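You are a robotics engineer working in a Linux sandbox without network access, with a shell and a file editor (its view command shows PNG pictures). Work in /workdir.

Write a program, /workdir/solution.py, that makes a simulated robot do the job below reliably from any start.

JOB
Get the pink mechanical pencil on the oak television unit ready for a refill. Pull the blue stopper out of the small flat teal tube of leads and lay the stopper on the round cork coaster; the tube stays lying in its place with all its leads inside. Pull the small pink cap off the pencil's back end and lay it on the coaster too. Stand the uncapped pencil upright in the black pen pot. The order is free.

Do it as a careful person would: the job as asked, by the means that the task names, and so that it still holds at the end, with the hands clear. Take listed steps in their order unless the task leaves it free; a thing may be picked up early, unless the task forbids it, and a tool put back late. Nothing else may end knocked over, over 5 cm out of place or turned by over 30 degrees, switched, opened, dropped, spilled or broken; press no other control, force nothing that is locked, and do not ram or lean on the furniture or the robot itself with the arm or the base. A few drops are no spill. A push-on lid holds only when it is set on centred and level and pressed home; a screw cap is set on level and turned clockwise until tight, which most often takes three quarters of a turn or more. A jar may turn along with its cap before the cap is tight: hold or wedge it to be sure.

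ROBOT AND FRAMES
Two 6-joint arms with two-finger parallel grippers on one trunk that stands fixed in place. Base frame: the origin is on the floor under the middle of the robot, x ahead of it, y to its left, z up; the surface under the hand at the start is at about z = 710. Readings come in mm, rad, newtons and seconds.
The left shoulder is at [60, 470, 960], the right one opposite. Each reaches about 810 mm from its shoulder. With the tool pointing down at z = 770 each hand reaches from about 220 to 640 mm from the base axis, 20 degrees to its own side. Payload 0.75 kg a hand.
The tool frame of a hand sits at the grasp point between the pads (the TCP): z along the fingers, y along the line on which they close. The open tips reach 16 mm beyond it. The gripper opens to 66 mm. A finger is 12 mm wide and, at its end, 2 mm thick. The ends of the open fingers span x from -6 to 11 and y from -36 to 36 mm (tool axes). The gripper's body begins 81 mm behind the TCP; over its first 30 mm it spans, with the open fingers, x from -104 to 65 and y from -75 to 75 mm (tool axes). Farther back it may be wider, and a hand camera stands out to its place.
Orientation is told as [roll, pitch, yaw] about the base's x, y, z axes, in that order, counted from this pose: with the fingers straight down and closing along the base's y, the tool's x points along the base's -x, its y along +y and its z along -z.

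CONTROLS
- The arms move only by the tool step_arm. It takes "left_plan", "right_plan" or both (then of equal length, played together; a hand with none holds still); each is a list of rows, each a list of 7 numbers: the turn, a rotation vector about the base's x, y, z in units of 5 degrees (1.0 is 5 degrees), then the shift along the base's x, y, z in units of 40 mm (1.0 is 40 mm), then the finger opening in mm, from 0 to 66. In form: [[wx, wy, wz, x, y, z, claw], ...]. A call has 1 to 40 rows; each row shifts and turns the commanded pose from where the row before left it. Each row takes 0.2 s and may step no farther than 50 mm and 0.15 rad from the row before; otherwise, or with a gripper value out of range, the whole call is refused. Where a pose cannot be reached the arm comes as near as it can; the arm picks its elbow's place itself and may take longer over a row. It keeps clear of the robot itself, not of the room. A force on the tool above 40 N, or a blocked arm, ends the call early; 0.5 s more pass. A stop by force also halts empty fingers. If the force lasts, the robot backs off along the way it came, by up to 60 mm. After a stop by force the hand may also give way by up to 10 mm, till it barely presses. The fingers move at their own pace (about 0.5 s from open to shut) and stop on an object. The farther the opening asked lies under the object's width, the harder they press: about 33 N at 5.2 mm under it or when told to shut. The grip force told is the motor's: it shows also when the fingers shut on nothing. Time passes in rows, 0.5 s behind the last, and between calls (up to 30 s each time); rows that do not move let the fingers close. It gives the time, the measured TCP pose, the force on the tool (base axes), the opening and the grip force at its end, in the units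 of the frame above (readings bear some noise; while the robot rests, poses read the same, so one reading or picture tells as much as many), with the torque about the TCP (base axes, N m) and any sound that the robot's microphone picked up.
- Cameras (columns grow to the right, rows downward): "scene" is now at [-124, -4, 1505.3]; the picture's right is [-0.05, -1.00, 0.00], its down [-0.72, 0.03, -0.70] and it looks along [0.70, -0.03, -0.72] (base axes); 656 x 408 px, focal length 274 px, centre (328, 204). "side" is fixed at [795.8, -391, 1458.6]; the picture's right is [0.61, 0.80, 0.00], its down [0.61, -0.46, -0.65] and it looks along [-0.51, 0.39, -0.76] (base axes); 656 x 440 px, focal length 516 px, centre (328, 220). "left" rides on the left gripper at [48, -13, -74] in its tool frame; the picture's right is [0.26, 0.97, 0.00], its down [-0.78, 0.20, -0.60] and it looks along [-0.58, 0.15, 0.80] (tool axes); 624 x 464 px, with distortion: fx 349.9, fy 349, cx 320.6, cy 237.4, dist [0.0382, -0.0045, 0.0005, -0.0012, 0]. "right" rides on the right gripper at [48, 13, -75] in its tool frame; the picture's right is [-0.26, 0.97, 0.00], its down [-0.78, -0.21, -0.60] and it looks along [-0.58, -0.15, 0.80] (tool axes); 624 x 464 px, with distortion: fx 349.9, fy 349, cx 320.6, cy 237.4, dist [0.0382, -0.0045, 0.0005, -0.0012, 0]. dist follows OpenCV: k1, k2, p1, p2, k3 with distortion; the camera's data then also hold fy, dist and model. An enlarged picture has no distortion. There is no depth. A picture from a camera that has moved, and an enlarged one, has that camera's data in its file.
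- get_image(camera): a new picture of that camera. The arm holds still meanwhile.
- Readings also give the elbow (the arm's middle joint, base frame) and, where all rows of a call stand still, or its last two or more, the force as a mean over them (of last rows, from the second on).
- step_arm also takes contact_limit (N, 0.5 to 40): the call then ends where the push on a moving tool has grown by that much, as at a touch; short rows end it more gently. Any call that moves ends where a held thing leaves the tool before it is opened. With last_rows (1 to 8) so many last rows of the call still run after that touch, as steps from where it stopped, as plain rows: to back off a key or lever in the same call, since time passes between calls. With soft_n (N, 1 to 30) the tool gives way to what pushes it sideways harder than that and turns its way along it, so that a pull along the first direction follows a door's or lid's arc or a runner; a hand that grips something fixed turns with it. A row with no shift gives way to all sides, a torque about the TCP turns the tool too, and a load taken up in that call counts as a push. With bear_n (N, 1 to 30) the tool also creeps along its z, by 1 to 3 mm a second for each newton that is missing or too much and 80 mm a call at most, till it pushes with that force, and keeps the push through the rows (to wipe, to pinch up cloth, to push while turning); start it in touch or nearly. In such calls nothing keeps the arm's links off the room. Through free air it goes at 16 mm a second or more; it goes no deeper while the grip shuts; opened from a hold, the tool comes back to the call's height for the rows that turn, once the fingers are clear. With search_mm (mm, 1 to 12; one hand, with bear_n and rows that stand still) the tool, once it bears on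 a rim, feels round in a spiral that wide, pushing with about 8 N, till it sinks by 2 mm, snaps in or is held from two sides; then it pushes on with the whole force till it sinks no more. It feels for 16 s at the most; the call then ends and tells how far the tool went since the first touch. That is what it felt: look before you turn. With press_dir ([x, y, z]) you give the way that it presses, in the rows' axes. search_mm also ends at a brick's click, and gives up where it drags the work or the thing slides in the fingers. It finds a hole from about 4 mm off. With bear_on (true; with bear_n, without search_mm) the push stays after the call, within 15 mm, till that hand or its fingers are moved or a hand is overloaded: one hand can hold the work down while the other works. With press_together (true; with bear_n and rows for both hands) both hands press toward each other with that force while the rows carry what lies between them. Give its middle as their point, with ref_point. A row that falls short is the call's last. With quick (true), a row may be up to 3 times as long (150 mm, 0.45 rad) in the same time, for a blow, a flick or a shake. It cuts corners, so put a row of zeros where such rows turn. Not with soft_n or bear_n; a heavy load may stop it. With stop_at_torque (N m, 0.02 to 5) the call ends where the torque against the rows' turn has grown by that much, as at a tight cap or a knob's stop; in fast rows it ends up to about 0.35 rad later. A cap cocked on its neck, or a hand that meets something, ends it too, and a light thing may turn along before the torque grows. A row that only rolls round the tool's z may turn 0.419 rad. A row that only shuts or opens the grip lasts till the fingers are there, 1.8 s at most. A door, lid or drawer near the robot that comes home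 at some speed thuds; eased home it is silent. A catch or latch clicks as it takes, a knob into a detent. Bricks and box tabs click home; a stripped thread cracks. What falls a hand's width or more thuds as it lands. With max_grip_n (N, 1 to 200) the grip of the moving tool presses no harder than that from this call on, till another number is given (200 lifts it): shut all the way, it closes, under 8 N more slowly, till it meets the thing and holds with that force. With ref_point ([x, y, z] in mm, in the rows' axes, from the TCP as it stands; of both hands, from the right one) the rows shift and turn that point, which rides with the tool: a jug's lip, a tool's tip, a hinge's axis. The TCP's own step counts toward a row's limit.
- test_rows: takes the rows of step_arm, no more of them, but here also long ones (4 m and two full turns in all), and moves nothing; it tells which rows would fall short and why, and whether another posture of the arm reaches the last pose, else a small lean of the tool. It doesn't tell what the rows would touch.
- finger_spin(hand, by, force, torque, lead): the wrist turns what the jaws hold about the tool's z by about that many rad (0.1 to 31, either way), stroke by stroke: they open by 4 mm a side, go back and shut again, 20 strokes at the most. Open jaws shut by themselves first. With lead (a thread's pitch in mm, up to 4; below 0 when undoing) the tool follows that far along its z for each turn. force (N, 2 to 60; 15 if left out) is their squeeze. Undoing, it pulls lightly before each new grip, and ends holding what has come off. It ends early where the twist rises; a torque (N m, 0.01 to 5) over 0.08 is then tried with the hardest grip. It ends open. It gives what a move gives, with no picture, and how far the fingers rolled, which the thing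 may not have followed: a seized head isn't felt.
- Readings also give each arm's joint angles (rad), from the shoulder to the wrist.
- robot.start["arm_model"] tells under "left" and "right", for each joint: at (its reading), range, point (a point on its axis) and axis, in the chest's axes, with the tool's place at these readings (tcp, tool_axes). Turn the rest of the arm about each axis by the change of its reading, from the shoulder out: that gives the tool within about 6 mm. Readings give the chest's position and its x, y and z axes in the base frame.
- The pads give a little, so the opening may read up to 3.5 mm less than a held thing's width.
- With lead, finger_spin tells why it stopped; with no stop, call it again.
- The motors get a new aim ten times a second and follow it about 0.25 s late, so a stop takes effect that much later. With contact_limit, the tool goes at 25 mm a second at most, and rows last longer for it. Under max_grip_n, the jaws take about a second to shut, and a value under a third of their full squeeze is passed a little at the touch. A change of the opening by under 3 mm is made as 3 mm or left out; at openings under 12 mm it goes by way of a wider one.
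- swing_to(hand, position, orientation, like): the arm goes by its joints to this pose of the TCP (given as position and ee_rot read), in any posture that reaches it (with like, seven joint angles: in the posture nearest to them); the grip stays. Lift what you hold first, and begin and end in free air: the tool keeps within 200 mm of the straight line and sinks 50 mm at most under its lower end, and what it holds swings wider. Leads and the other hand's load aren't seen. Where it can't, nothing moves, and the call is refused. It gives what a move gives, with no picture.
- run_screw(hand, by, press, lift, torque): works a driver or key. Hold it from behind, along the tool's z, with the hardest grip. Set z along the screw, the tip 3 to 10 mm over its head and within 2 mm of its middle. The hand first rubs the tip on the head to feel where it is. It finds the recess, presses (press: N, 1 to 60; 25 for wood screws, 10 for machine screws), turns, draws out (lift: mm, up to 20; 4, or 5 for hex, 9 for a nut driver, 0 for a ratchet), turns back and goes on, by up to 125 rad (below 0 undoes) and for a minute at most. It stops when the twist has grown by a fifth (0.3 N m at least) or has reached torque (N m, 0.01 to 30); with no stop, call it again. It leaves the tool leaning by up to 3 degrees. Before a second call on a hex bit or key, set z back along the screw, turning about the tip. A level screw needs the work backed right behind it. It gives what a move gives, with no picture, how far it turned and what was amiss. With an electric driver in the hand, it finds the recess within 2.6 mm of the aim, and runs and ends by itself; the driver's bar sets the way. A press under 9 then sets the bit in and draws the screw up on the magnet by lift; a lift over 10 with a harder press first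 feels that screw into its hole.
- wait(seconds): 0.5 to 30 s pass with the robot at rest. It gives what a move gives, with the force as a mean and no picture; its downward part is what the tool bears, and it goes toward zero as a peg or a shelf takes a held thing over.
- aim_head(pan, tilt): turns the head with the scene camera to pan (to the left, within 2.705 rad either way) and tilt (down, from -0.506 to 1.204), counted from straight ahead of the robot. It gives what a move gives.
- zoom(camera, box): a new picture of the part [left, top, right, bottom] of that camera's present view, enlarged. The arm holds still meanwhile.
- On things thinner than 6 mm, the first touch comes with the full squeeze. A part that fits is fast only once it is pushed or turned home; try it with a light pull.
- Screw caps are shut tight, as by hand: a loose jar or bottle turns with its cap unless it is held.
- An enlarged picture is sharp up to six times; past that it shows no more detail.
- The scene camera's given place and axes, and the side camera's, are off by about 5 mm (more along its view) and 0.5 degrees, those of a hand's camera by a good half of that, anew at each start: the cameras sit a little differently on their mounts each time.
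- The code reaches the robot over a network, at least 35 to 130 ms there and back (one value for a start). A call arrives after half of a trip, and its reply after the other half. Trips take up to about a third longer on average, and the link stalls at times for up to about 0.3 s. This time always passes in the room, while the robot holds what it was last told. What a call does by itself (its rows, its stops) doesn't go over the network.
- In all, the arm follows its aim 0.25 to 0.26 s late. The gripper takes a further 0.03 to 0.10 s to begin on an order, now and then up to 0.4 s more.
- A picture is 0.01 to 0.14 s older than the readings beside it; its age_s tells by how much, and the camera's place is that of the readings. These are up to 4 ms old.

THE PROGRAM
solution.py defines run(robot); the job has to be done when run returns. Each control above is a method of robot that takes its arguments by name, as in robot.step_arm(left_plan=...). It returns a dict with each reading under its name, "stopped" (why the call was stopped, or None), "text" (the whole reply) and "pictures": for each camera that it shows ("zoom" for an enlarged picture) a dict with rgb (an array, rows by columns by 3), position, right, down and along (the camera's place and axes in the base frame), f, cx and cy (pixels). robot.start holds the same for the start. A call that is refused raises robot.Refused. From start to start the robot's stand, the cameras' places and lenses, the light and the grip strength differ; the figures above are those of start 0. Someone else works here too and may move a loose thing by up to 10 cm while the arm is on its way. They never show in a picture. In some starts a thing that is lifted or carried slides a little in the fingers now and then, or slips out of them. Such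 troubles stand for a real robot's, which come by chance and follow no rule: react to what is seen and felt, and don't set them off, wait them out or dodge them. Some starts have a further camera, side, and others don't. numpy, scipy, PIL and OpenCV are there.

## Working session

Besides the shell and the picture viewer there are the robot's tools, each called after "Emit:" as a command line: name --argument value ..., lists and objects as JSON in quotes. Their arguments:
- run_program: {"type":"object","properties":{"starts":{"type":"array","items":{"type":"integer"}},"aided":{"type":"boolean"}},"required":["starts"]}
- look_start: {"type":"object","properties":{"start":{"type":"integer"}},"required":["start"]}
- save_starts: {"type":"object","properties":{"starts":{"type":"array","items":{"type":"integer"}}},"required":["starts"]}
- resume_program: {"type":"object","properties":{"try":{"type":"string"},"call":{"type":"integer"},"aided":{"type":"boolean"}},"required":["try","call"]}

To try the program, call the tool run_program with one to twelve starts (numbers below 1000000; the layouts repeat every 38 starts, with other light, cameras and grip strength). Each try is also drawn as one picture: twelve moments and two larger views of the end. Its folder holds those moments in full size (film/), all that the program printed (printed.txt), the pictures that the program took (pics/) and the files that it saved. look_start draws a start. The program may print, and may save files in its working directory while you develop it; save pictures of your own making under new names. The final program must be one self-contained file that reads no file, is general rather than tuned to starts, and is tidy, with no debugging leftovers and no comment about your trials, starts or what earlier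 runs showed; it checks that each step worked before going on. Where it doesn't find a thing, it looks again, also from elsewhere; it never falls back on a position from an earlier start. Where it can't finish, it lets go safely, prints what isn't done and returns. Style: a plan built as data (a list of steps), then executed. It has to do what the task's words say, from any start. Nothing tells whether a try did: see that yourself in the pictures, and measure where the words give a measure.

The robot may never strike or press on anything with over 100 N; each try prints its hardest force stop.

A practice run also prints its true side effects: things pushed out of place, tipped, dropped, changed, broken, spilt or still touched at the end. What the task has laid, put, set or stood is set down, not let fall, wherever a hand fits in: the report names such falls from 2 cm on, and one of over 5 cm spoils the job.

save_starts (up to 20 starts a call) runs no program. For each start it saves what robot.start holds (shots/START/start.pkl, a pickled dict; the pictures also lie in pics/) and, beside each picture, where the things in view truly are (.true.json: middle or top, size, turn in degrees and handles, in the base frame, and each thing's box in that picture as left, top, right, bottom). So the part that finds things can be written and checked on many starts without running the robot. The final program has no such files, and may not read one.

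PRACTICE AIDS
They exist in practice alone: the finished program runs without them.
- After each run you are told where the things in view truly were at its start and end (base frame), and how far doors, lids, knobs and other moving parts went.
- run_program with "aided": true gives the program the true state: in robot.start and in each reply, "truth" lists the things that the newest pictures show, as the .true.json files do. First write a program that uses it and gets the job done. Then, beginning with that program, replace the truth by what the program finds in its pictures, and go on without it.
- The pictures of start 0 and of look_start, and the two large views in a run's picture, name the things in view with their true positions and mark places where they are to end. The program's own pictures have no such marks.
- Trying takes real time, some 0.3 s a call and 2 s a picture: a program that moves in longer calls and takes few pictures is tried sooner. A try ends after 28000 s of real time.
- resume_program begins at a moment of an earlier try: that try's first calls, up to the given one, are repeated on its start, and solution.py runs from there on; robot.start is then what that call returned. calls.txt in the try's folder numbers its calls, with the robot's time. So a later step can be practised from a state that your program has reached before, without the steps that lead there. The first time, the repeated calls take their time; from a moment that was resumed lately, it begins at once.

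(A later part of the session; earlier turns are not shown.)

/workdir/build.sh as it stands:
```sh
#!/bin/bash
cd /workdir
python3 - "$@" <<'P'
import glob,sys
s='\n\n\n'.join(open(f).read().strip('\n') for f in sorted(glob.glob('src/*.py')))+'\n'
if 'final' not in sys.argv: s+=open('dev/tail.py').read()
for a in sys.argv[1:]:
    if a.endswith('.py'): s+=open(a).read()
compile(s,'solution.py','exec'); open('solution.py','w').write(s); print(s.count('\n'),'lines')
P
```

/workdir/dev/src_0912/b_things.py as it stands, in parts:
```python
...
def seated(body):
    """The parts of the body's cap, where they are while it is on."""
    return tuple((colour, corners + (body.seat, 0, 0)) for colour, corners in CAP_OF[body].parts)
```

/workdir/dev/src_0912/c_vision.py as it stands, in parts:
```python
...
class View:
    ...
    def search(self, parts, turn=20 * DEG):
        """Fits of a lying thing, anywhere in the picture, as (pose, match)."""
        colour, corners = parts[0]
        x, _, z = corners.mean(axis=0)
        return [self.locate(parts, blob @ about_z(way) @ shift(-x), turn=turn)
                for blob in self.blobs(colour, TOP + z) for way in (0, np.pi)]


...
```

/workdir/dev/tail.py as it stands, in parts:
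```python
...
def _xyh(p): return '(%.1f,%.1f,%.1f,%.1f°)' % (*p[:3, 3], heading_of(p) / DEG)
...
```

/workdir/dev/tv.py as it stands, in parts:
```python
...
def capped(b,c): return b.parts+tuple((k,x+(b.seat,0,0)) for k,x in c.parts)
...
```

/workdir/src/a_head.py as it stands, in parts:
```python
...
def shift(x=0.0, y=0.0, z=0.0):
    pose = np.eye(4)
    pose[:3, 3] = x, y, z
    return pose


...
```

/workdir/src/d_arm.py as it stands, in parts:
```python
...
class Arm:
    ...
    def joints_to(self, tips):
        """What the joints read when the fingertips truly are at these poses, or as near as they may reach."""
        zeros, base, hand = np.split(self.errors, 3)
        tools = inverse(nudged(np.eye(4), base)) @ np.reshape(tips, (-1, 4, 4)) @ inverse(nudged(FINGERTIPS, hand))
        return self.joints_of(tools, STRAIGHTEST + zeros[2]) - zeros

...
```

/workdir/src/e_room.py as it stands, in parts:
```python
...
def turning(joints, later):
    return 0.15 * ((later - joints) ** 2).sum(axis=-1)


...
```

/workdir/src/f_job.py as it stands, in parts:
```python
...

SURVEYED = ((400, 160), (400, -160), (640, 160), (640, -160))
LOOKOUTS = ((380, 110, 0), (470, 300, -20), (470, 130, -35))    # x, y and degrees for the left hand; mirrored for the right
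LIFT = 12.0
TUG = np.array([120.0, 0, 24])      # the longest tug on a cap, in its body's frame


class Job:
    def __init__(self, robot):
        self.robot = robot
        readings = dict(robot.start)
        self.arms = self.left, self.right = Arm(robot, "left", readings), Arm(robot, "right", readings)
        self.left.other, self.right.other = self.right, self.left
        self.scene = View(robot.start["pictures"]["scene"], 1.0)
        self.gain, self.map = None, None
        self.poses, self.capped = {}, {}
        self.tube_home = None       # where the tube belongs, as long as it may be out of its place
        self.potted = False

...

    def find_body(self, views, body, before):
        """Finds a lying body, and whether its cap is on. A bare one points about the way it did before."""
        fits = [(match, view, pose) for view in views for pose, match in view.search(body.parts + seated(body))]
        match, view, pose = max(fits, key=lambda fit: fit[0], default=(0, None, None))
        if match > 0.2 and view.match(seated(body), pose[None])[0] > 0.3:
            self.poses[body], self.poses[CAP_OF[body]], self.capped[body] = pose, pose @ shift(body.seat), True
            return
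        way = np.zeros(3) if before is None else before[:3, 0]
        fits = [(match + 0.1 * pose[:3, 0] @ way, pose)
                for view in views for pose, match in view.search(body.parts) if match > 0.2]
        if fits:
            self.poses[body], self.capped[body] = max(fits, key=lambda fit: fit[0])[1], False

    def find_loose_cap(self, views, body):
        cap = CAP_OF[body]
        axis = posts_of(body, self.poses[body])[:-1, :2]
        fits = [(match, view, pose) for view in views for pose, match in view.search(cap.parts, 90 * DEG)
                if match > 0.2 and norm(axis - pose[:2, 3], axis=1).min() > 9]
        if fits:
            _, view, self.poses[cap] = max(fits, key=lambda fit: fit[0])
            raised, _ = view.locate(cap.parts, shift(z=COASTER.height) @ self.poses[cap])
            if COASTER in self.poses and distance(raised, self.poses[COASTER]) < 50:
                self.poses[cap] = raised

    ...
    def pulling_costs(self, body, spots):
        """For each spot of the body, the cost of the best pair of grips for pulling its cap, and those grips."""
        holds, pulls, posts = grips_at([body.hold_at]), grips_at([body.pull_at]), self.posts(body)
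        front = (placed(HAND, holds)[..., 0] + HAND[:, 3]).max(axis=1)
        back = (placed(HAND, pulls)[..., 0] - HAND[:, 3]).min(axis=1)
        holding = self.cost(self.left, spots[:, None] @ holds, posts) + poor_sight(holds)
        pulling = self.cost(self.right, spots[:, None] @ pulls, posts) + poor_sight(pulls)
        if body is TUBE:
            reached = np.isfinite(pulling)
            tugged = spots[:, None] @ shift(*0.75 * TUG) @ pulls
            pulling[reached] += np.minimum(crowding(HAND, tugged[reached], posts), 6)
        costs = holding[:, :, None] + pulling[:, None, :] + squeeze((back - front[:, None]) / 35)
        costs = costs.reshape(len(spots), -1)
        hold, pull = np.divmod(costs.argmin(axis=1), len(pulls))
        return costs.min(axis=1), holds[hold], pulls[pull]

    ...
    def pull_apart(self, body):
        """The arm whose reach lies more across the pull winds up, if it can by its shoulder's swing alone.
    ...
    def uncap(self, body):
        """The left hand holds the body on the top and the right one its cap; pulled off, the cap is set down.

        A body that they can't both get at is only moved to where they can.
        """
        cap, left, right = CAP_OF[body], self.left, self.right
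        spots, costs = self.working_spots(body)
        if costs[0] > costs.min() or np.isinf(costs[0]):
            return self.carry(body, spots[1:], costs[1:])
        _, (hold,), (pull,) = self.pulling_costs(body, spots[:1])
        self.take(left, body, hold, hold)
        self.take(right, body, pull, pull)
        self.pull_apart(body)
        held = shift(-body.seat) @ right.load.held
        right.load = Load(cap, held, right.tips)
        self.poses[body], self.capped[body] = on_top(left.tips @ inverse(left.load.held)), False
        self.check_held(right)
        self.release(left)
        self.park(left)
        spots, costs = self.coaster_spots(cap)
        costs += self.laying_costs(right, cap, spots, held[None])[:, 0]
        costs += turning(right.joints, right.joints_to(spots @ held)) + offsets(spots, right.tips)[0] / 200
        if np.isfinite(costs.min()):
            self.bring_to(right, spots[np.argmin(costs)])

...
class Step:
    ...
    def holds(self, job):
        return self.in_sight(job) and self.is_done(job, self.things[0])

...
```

Emit:
resume_program --try "039_start55" --call 94

```text
start 55: the program ran to its end; ended at 142 s after 2 calls; force stops 0; side effects: lead tube was pushed out of place; lead tube is still touched; picture: runs/081_start55/film.png
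truly, at the start (base frame, mm): lead tube middle [465.0, 170.0, 713.0], turned -90.0 degrees; pink pencil button middle [519.0, -79.0, 715.0], slid to -0.0 (shut 0.0, open 3.0); mechanical pencil middle [520.0, -11.0, 716.0], turned 0.0 degrees; pen pot middle [640.0, -100.0, 759.0], turned -90.0 degrees; lead tube cap middle [430.0, 170.0, 713.0], turned -90.0 degrees; coaster middle [610.0, 100.0, 713.0], turned -90.0 degrees
truly, at the end (base frame, mm): lead tube middle [501.0, 236.0, 713.0], turned -28.0 degrees; pink pencil button middle [519.0, -79.0, 715.0], slid to -0.0 (shut 0.0, open 3.0); mechanical pencil middle [520.0, -11.0, 716.0], turned 0.0 degrees; pen pot middle [640.0, -100.0, 759.0], turned -90.0 degrees; fine pencil lead middle [498.0, 231.0, 712.0], turned -28.0 degrees; fine pencil lead middle [499.0, 231.0, 712.0], turned -28.0 degrees; fine pencil lead middle [499.0, 230.0, 712.0], turned -28.0 degrees; fine pencil lead middle [500.0, 230.0, 712.0], turned -28.0 degrees; fine pencil lead middle [500.0, 230.0, 712.0], turned -28.0 degrees; fine pencil lead middle [501.0, 230.0, 712.0], turned -28.0 degrees; coaster middle [610.0, 100.0, 713.0], turned -90.0 degrees; book middle [442.0, 170.0, 487.0], turned -90.0 degrees; book middle [442.0, 26.0, 487.0], turned -90.0 degrees; book middle [442.0, 134.0, 487.0], turned -90.0 degrees; book middle [442.0, 62.0, 487.0], turned -90.0 degrees; book middle [442.0, 98.0, 487.0], turned -90.0 degrees
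truly, parts that move: pink pencil button slides from 0 (shut) to 3 (open) mm: -0 at the start, -0 to -0 on the way, -0 at the end
start [456.3 152.5 724.8] [0 0 1] | [391.1  98.6 723.7] [ 0 -1 -1] d84.6 11.2 10.9  
[43.8 50.9]
w36 [458.9 155.9 726. ] [ -6 -15   0] | [394.9  98.9 725.8] [ 5  4 -4] d85.7 11.2 10.9  
tug [521.2 271.5 724.7] [12 -2 -1] | [299.7  10.2 735. ] [-1 -6  0] d342.7 11.2 0.3 stopped in row 2 (right hand): the held thing left the tool; the comma 
stopped in row 2 (right hand): the held thing left the tool; the commanded pose is now the measured one 142.3
```

```bash
cd /workdir && cat > dev/x_test.py <<'P'

_ft = Job.find_things
_N = dict(survey=0)
def find_things(self, top, before):
    if top is self.map and _N['survey'] == 0: return
    _ft(self, top, before)
    if top is not self.map: print('hand view:', *('%s%s' % (t.name, _xyh(p)) for t, p in self.poses.items()))
Job.find_things = find_things
_sv = Job.survey
def survey(self):
    _sv(self); _N['survey'] += 1
    n = _N['survey']
    if n == 1:
        for t in (TUBE, STOPPER): self.poses[t] = shift(18, 25) @ self.poses[t]
    if n == 2: self.poses[COASTER] = shift(30, 20) @ self.poses[COASTER]
    if n == 3: self.poses[POT] = shift(10, -30) @ self.poses[POT]
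Job.survey = survey
PLAN = PLAN[:1]
TRIES = 4
P
./build.sh dev/x_test.py
```

```text
1319 lines
```

Emit:
run_program --starts '[50,60]' --aided true

```text
start 50: the program ran to its end; ended at 274 s after 176 calls; force stops 0; side effects: lead tube was pushed out of place; picture: runs/082_start50/film.png
truly, at the start (base frame, mm): lead tube middle [415.0, 120.0, 713.0], turned -90.0 degrees; pink pencil button middle [469.0, -129.0, 715.0], slid to -0.0 (shut 0.0, open 3.0); mechanical pencil middle [470.0, -61.0, 716.0], turned 0.0 degrees; pen pot middle [590.0, -150.0, 759.0], turned -90.0 degrees; lead tube cap middle [380.0, 120.0, 713.0], turned -90.0 degrees; fine pencil lead middle [416.0, 118.0, 712.0], turned -90.0 degrees; coaster middle [560.0, 50.0, 713.0], turned -90.0 degrees; pencil cap middle [469.0, -133.0, 715.0], turned 0.0 degrees
truly, at the end (base frame, mm): lead tube middle [457.0, 147.0, 713.0], turned -36.0 degrees; pink pencil button middle [469.0, -129.0, 715.0], slid to -0.0 (shut 0.0, open 3.0); mechanical pencil middle [470.0, -61.0, 716.0], turned 0.0 degrees; pen pot middle [590.0, -150.0, 759.0], turned -90.0 degrees; fine pencil lead middle [454.0, 148.0, 712.0], turned -35.0 degrees; fine pencil lead middle [452.0, 145.0, 712.0], turned -35.0 degrees; fine pencil lead middle [455.0, 146.0, 712.0], turned -35.0 degrees; fine pencil lead middle [453.0, 143.0, 712.0], turned -35.0 degrees; fine pencil lead middle [455.0, 144.0, 712.0], turned -35.0 degrees; fine pencil lead middle [458.0, 145.0, 712.0], turned -35.0 degrees; pencil cap middle [469.0, -133.0, 715.0], turned 0.0 degrees; lead tube cap middle [400.0, 63.0, 713.0], turned -59.0 degrees
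truly, parts that move: pink pencil button slides from 0 (shut) to 3 (open) mm: -0 at the start, -0 to -0 on the way, -0 at the end
hand view: coaster(562.0,48.0,710.0,0.0°) lead tube(419.0,116.4,710.0,-179.7°) stopper(381.2,116.2,710.0,-179.7°)
hand view: coaster(562.0,48.0,710.0,0.0°) lead tube(419.0,116.4,710.0,-179.7°) stopper(381.2,116.2,710.0,-179.7°)
hand view: coaster(562.0,48.0,710.0,0.0°) lead tube(419.0,116.4,710.0,-179.7°) stopper(381.2,116.2,710.0,-179.7°)
hand view: coaster(562.0,48.0,710.0,0.0°) lead tube(419.0,116.4,710.0,-179.7°) stopper(381.2,116.2,710.0,-179.7°) pen pot(591.0,-154.0,710.0,0.0°) pencil(471.1,-68.7,710.0,-89.6°) pencil cap(471.6,-138.2,710.0,-89.6°)
Trying to pull the stopper out of the tube: the lead tube is not where it was
Trying to pull the stopper out of the tube: the pen pot has been moved
Done.

start 60: the program ran to its end; ended at 275 s after 174 calls; force stops 0; side effects: lead tube was pushed out of place; picture: runs/082_start60/film.png
truly, at the start (base frame, mm): lead tube middle [515.0, 120.0, 713.0], turned -90.0 degrees; pink pencil button middle [569.0, -129.0, 715.0], slid to -0.0 (shut 0.0, open 3.0); mechanical pencil middle [570.0, -61.0, 716.0], turned 0.0 degrees; pen pot middle [690.0, -150.0, 759.0], turned -90.0 degrees; lead tube cap middle [480.0, 120.0, 713.0], turned -90.0 degrees
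truly, at the end (base frame, mm): lead tube middle [443.0, 116.0, 713.0], turned -45.0 degrees; pink pencil button middle [569.0, -129.0, 715.0], slid to -0.0 (shut 0.0, open 3.0); mechanical pencil middle [570.0, -61.0, 716.0], turned 0.0 degrees; pen pot middle [690.0, -150.0, 759.0], turned -90.0 degrees; fine pencil lead middle [443.0, 119.0, 712.0], turned -44.0 degrees; fine pencil lead middle [441.0, 116.0, 712.0], turned -44.0 degrees; fine pencil lead middle [443.0, 117.0, 712.0], turned -44.0 degrees; fine pencil lead middle [441.0, 114.0, 712.0], turned -44.0 degrees; fine pencil lead middle [444.0, 115.0, 712.0], turned -45.0 degrees; fine pencil lead middle [446.0, 116.0, 712.0], turned -44.0 degrees; lead tube cap middle [419.0, 92.0, 713.0], turned -45.0 degrees; pencil cap middle [569.0, -133.0, 715.0], turned 0.0 degrees
truly, parts that move: pink pencil button slides from 0 (shut) to 3 (open) mm: -0 at the start, -0 to -0 on the way, -0 at the end
hand view: coaster(682.0,57.0,710.0,0.0°) lead tube(538.7,127.9,710.0,-179.9°) stopper(500.9,127.8,710.0,-179.9°)
hand view: coaster(682.0,57.0,710.0,0.0°) lead tube(538.7,127.9,710.0,-179.9°) stopper(500.9,127.8,710.0,-179.9°)
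hand view: coaster(682.0,57.0,710.0,0.0°) lead tube(538.7,127.9,710.0,-179.9°) stopper(500.9,127.8,710.0,-179.9°) pen pot(708.0,-143.0,710.0,0.0°) pencil(589.7,-61.8,710.0,-88.8°)
hand view: coaster(682.0,57.0,710.0,0.0°) lead tube(538.7,127.9,710.0,-179.9°) stopper(500.9,127.8,710.0,-179.9°) pen pot(708.0,-143.0,710.0,0.0°) pencil(589.7,-61.8,710.0,-88.8°)
hand view: coaster(682.0,57.0,710.0,0.0°) lead tube(538.7,127.9,710.0,-179.9°) stopper(500.9,127.8,710.0,-179.9°) pen pot(708.0,-143.0,710.0,0.0°) pencil(589.7,-61.8,710.0,-88.8°)
hand view: coaster(682.0,57.0,710.0,0.0°) lead tube(538.7,127.9,710.0,-179.9°) stopper(500.9,127.8,710.0,-179.9°) pen pot(708.0,-143.0,710.0,0.0°) pencil(589.7,-61.8,710.0,-88.8°)
Trying to pull the stopper out of the tube: the lead tube is not where it was
Trying to pull the stopper out of the tube: the coaster has been moved
Trying to pull the stopper out of the tube: the pen pot has been moved
Not done, or not seen to be done: pull the stopper out of the tube
```

```bash
cd /workdir && python3 - <<'P'
s=open('src/f_job.py').read()
old=s[s.index('    def find_body('):s.index('    def find_loose_cap')]
new='''    def find_body(self, views, body, before):
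        """Finds a lying body and whether its cap is on. Only one that was pulled at can be bare."""
        fits = [(match, view, pose) for view in views for pose, match in view.search(body.parts + seated(body))]
        match, view, pose = max(fits, key=lambda fit: fit[0], default=(0, None, None))
        if match > 0.2 and view.match(seated(body), pose[None])[0] > 0.3:
            self.poses[body], self.poses[CAP_OF[body]], self.capped[body] = pose, pose @ shift(body.seat), True
        elif body in self.pulled_at:
            former_way = np.zeros(3) if before is None else before[:3, 0]
            fits = [(match + 0.1 * pose[:3, 0] @ former_way, pose)
                    for view in views for pose, match in view.search(body.parts) if match > 0.2]
            if fits:
                self.poses[body], self.capped[body] = max(fits, key=lambda fit: fit[0])[1], False

'''
s=s.replace(old,new)
s=s.replace("self.poses, self.capped = {}, {}\n","self.poses, self.capped, self.pulled_at = {}, {}, set()\n",1)
s=s.replace("        self.pull_apart(body)\n","        self.pulled_at.add(body)\n        self.pull_apart(body)\n")
open('src/f_job.py','w').write(s)
P
./build.sh final; awk 'length>120 {print FILENAME": "FNR": "$0}' src/*.py; python3 -m pyflakes solution.py 2>&1 | head
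```

```text
1228 lines
src/d_arm.py: 160:         """Moves the fingertips to a pose, in stretches of so many steps; slower if friction stops the outstretched arm."""
src/e_room.py: 58:     """The fingertips against a lying thing, just over the surface. The hand's camera faces a way and is raised by lean."""
src/e_room.py: 79:     allowed = (grips[:, None, 0, 3] == holds[:, 0, 3]) & (skew < 25 * DEG) & (tilt < (1 if thing in CAP_OF else 45) * DEG)
src/f_job.py: 4: LOOKOUTS = ((380, 110, 0), (470, 300, -20), (470, 130, -35))    # x, y and degrees for the left hand; mirrored for the right
src/f_job.py: 203:             total += turning(arm.joints_to(pose @ grips), arm.joints_to(spots[:, None] @ holds).reshape(*total.shape, 6))
python3.13: No module named pyflakes
```

```bash
cd /workdir && python3 - <<'P'
def rep(f,a,b):
    s=open(f).read(); assert a in s,(f,a); open(f,'w').write(s.replace(a,b))
rep('src/d_arm.py','"""Moves the fingertips to a pose, in stretches of so many steps; slower if friction stops the outstretched arm."""','"""Moves the fingertips to a pose, in stretches of so many steps; slower if friction stops a far reach."""')
rep('src/e_room.py','"""The fingertips against a lying thing, just over the surface. The hand\'s camera faces a way and is raised by lean."""','"""The fingertips against a lying thing, just over the surface. The camera faces a way and is raised by lean."""')
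rep('src/e_room.py','''    allowed = (grips[:, None, 0, 3] == holds[:, 0, 3]) & (skew < 25 * DEG) & (tilt < (1 if thing in CAP_OF else 45) * DEG)
''','''    same_place = grips[:, None, 0, 3] == holds[:, 0, 3]
    allowed = same_place & (skew < 25 * DEG) & (tilt < (1 if thing in CAP_OF else 45) * DEG)
''')
rep('src/f_job.py','''SURVEYED = ((400, 160), (400, -160), (640, 160), (640, -160))
LOOKOUTS = ((380, 110, 0), (470, 300, -20), (470, 130, -35))    # x, y and degrees for the left hand; mirrored for the right
LIFT = 12.0
TUG = np.array([120.0, 0, 24])      # the longest tug on a cap, in its body's frame
''','''SURVEYED = ((400, 160), (400, -160), (640, 160), (640, -160))   # the middles of the head camera's enlarged pictures
LOOKOUTS = ((380, 110, 0), (470, 300, -20), (470, 130, -35))    # x, y and degrees, mirrored for the right hand
LIFT = 12.0                                                     # things are carried this low where the way is clear
TUG = np.array([120.0, 0, 24])                                  # the longest tug on a cap, in its body's frame
''')
rep('src/f_job.py','''            total += turning(arm.joints_to(pose @ grips), arm.joints_to(spots[:, None] @ holds).reshape(*total.shape, 6))
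''','''            laying_joints = arm.joints_to(spots[:, None] @ holds).reshape(*total.shape, 6)
            total += turning(arm.joints_to(pose @ grips), laying_joints)
''')
rep('src/f_job.py','''        if body is TUBE:
            reached = np.isfinite(pulling)''','''        if body is TUBE:    # its stopper may need a tug, and that needs room
            reached = np.isfinite(pulling)''')
P
./build.sh final; awk 'length>120' solution.py; cp solution.py dev/final_v1.py
```

```text
1230 lines
```

Emit:
run_program --starts '[61,62,63,64,65,66]'

```text
start 61: the program ran to its end; ended at 652 s after 432 calls; force stops 0; side effects: none; picture: runs/083_start61/film.png
truly, at the start (base frame, mm): lead tube middle [465.0, 120.0, 713.0], turned -90.0 degrees; pink pencil button middle [519.0, -129.0, 715.0], slid to -0.0 (shut 0.0, open 3.0); mechanical pencil middle [520.0, -61.0, 716.0], turned 0.0 degrees; pen pot middle [640.0, -150.0, 759.0], turned -90.0 degrees; lead tube cap middle [430.0, 120.0, 713.0], turned -90.0 degrees; fine pencil lead middle [464.0, 119.0, 712.0], turned -90.0 degrees; fine pencil lead middle [466.0, 118.0, 712.0], turned -90.0 degrees
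truly, at the end (base frame, mm): lead tube middle [465.0, 119.0, 713.0], turned -90.0 degrees; pink pencil button middle [602.0, -150.0, 841.0], slid to -0.0 (shut 0.0, open 3.0); mechanical pencil middle [614.0, -149.0, 774.0], turned 99.0 degrees; pen pot middle [640.0, -150.0, 759.0], turned -90.0 degrees
truly, parts that move: pink pencil button slides from 0 (shut) to 3 (open) mm: -0 at the start, -0 to -0 on the way, -0 at the end; wood door turns from 0 (shut) to 100 (open) degrees: 0 at the start, 0 to 0 on the way, 0 at the end
Done.

start 62: the program ran to its end; ended at 700 s after 472 calls; force stops 0; side effects: none; picture: runs/083_start62/film.png
truly, at the start (base frame, mm): lead tube middle [515.0, 120.0, 713.0], turned -90.0 degrees; pink pencil button middle [569.0, -129.0, 715.0], slid to -0.0 (shut 0.0, open 3.0); mechanical pencil middle [570.0, -61.0, 716.0], turned 0.0 degrees; pen pot middle [690.0, -150.0, 759.0], turned -90.0 degrees; lead tube cap middle [480.0, 120.0, 713.0], turned -90.0 degrees; coaster middle [660.0, 50.0, 713.0], turned -90.0 degrees
truly, at the end (base frame, mm): lead tube middle [513.0, 120.0, 713.0], turned -91.0 degrees; pink pencil button middle [653.0, -152.0, 841.0], slid to -0.0 (shut 0.0, open 3.0); mechanical pencil middle [664.0, -149.0, 774.0], turned 67.0 degrees; pen pot middle [690.0, -150.0, 759.0], turned -90.0 degrees
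truly, parts that move: pink pencil button slides from 0 (shut) to 3 (open) mm: -0 at the start, -0 to -0 on the way, -0 at the end; wood door turns from 0 (shut) to 100 (open) degrees: 0 at the start, 0 to 0 on the way, 0 at the end
Done.

start 63: the program ran to its end; ended at 703 s after 436 calls; force stops 0; side effects: none; picture: runs/083_start63/film.png
truly, at the start (base frame, mm): lead tube middle [465.0, 120.0, 713.0], turned -90.0 degrees; pink pencil button middle [519.0, -129.0, 715.0], slid to -0.0 (shut 0.0, open 3.0); mechanical pencil middle [520.0, -61.0, 716.0], turned 0.0 degrees; pen pot middle [640.0, -150.0, 759.0], turned -90.0 degrees; lead tube cap middle [430.0, 120.0, 713.0], turned -90.0 degrees; fine pencil lead middle [466.0, 118.0, 712.0], turned -90.0 degrees; coaster middle [610.0, 50.0, 713.0], turned -90.0 degrees
truly, at the end (base frame, mm): lead tube middle [464.0, 120.0, 713.0], turned -90.0 degrees; pink pencil button middle [605.0, -155.0, 842.0], slid to -0.0 (shut 0.0, open 3.0); mechanical pencil middle [613.0, -150.0, 774.0], turned 119.0 degrees; pen pot middle [640.0, -150.0, 759.0], turned -90.0 degrees
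truly, parts that move: pink pencil button slides from 0 (shut) to 3 (open) mm: -0 at the start, -0 to -0 on the way, -0 at the end; wood door turns from 0 (shut) to 100 (open) degrees: 0 at the start, 0 to 0 on the way, 0 at the end
Done.

start 64: the program ran to its end; ended at 1075 s after 737 calls; force stops 0; side effects: none; picture: runs/083_start64/film.png
truly, at the start (base frame, mm): lead tube middle [515.0, 120.0, 713.0], turned -90.0 degrees; pink pencil button middle [569.0, -129.0, 715.0], slid to -0.0 (shut 0.0, open 3.0); mechanical pencil middle [570.0, -61.0, 716.0], turned 0.0 degrees; pen pot middle [690.0, -150.0, 759.0], turned -90.0 degrees; lead tube cap middle [480.0, 120.0, 713.0], turned -90.0 degrees; coaster middle [660.0, 50.0, 713.0], turned -90.0 degrees
truly, at the end (base frame, mm): lead tube middle [512.0, 120.0, 713.0], turned -90.0 degrees; pink pencil button middle [654.0, -151.0, 842.0], slid to -0.0 (shut 0.0, open 3.0); mechanical pencil middle [662.0, -149.0, 774.0], turned 67.0 degrees; pen pot middle [690.0, -150.0, 759.0], turned -90.0 degrees; lead tube cap middle [478.0, 120.0, 713.0], turned -90.0 degrees
truly, parts that move: pink pencil button slides from 0 (shut) to 3 (open) mm: -0 at the start, -0 to -0 on the way, -0 at the end; wood door turns from 0 (shut) to 100 (open) degrees: 0 at the start, 0 to 0 on the way, 0 at the end
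Trying to pull the stopper out of the tube: the stopper didn't come off
Trying to pull the stopper out of the tube: the stopper didn't come off
Trying to pull the stopper out of the tube: the stopper didn't come off
Trying to pull the stopper out of the tube: the stopper didn't come off
Trying to pull the stopper out of the tube: the stopper didn't come off
Not done, or not seen to be done: pull the stopper out of the tube; lay the stopper on the coaster

start 65: the program ran to its end; ended at 669 s after 431 calls; force stops 0; side effects: none; picture: runs/083_start65/film.png
truly, at the start (base frame, mm): lead tube middle [465.0, 120.0, 713.0], turned -90.0 degrees; pink pencil button middle [519.0, -129.0, 715.0], slid to -0.0 (shut 0.0, open 3.0); mechanical pencil middle [520.0, -61.0, 716.0], turned 0.0 degrees; pen pot middle [640.0, -150.0, 759.0], turned -90.0 degrees; lead tube cap middle [430.0, 120.0, 713.0], turned -90.0 degrees; fine pencil lead middle [466.0, 118.0, 712.0], turned -90.0 degrees; coaster middle [610.0, 50.0, 713.0], turned -90.0 degrees
truly, at the end (base frame, mm): lead tube middle [465.0, 120.0, 713.0], turned -91.0 degrees; pink pencil button middle [605.0, -152.0, 841.0], slid to -0.0 (shut 0.0, open 3.0); mechanical pencil middle [615.0, -150.0, 774.0], turned 156.0 degrees; pen pot middle [640.0, -150.0, 759.0], turned -90.0 degrees
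truly, parts that move: pink pencil button slides from 0 (shut) to 3 (open) mm: -0 at the start, -0 to -0 on the way, -0 at the end; wood door turns from 0 (shut) to 100 (open) degrees: 0 at the start, 0 to 0 on the way, 0 at the end
Done.

start 66: the program ran to its end; ended at 1181 s after 742 calls; force stops 0; side effects: none; picture: runs/083_start66/film.png
truly, at the start (base frame, mm): lead tube middle [465.0, 120.0, 713.0], turned -90.0 degrees; pink pencil button middle [519.0, -129.0, 715.0], slid to -0.0 (shut 0.0, open 3.0); mechanical pencil middle [520.0, -61.0, 716.0], turned 0.0 degrees; pen pot middle [640.0, -150.0, 759.0], turned -90.0 degrees; lead tube cap middle [430.0, 120.0, 713.0], turned -90.0 degrees; fine pencil lead middle [466.0, 118.0, 712.0], turned -90.0 degrees; coaster middle [610.0, 50.0, 713.0], turned -90.0 degrees
truly, at the end (base frame, mm): lead tube middle [464.0, 118.0, 713.0], turned -90.0 degrees; pink pencil button middle [604.0, -153.0, 842.0], slid to -0.0 (shut 0.0, open 3.0); mechanical pencil middle [613.0, -148.0, 774.0], turned 66.0 degrees; pen pot middle [640.0, -150.0, 759.0], turned -90.0 degrees; lead tube cap middle [430.0, 118.0, 713.0], turned -90.0 degrees
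truly, parts that move: pink pencil button slides from 0 (shut) to 3 (open) mm: -0 at the start, -0 to -0 on the way, -0 at the end; wood door turns from 0 (shut) to 100 (open) degrees: 0 at the start, 0 to 0 on the way, 0 at the end
Trying to pull the stopper out of the tube: the stopper didn't come off
Trying to pull the stopper out of the tube: the fingers can't be lined up on the lead tube
Trying to pull the stopper out of the tube: the fingers can't be lined up on the lead tube
Trying to pull the stopper out of the tube: the stopper didn't come off
Trying to pull the stopper out of the tube: the fingers can't be lined up on the lead tube
Not done, or not seen to be done: pull the stopper out of the tube; lay the stopper on the coaster
```

```bash
cd /workdir; ls; ls runs | tail -20; wc -l src/*.py; cat build.sh
```

```text
build.sh
dev
pics
runs
shots
solution.py
src
start0
074_start58
075_start55
076_start57
077_start55
078_start55
079_start42
079_start57
079_start58
079_start60
080_start55
080_start58
081_start55
082_start50
082_start60
083_start61
083_start62
083_start63
083_start64
083_start65
083_start66
   86 src/a_head.py
   51 src/b_things.py
  279 src/c_vision.py
  213 src/d_arm.py
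  103 src/e_room.py
  493 src/f_job.py
 1225 total
#!/bin/bash
cd /workdir
python3 - "$@" <<'P'
import glob,sys
s='\n\n\n'.join(open(f).read().strip('\n') for f in sorted(glob.glob('src/*.py')))+'\n'
if 'final' not in sys.argv: s+=open('dev/tail.py').read()
for a in sys.argv[1:]:
    if a.endswith('.py'): s+=open(a).read()
compile(s,'solution.py','exec'); open('solution.py','w').write(s); print(s.count('\n'),'lines')
P
```

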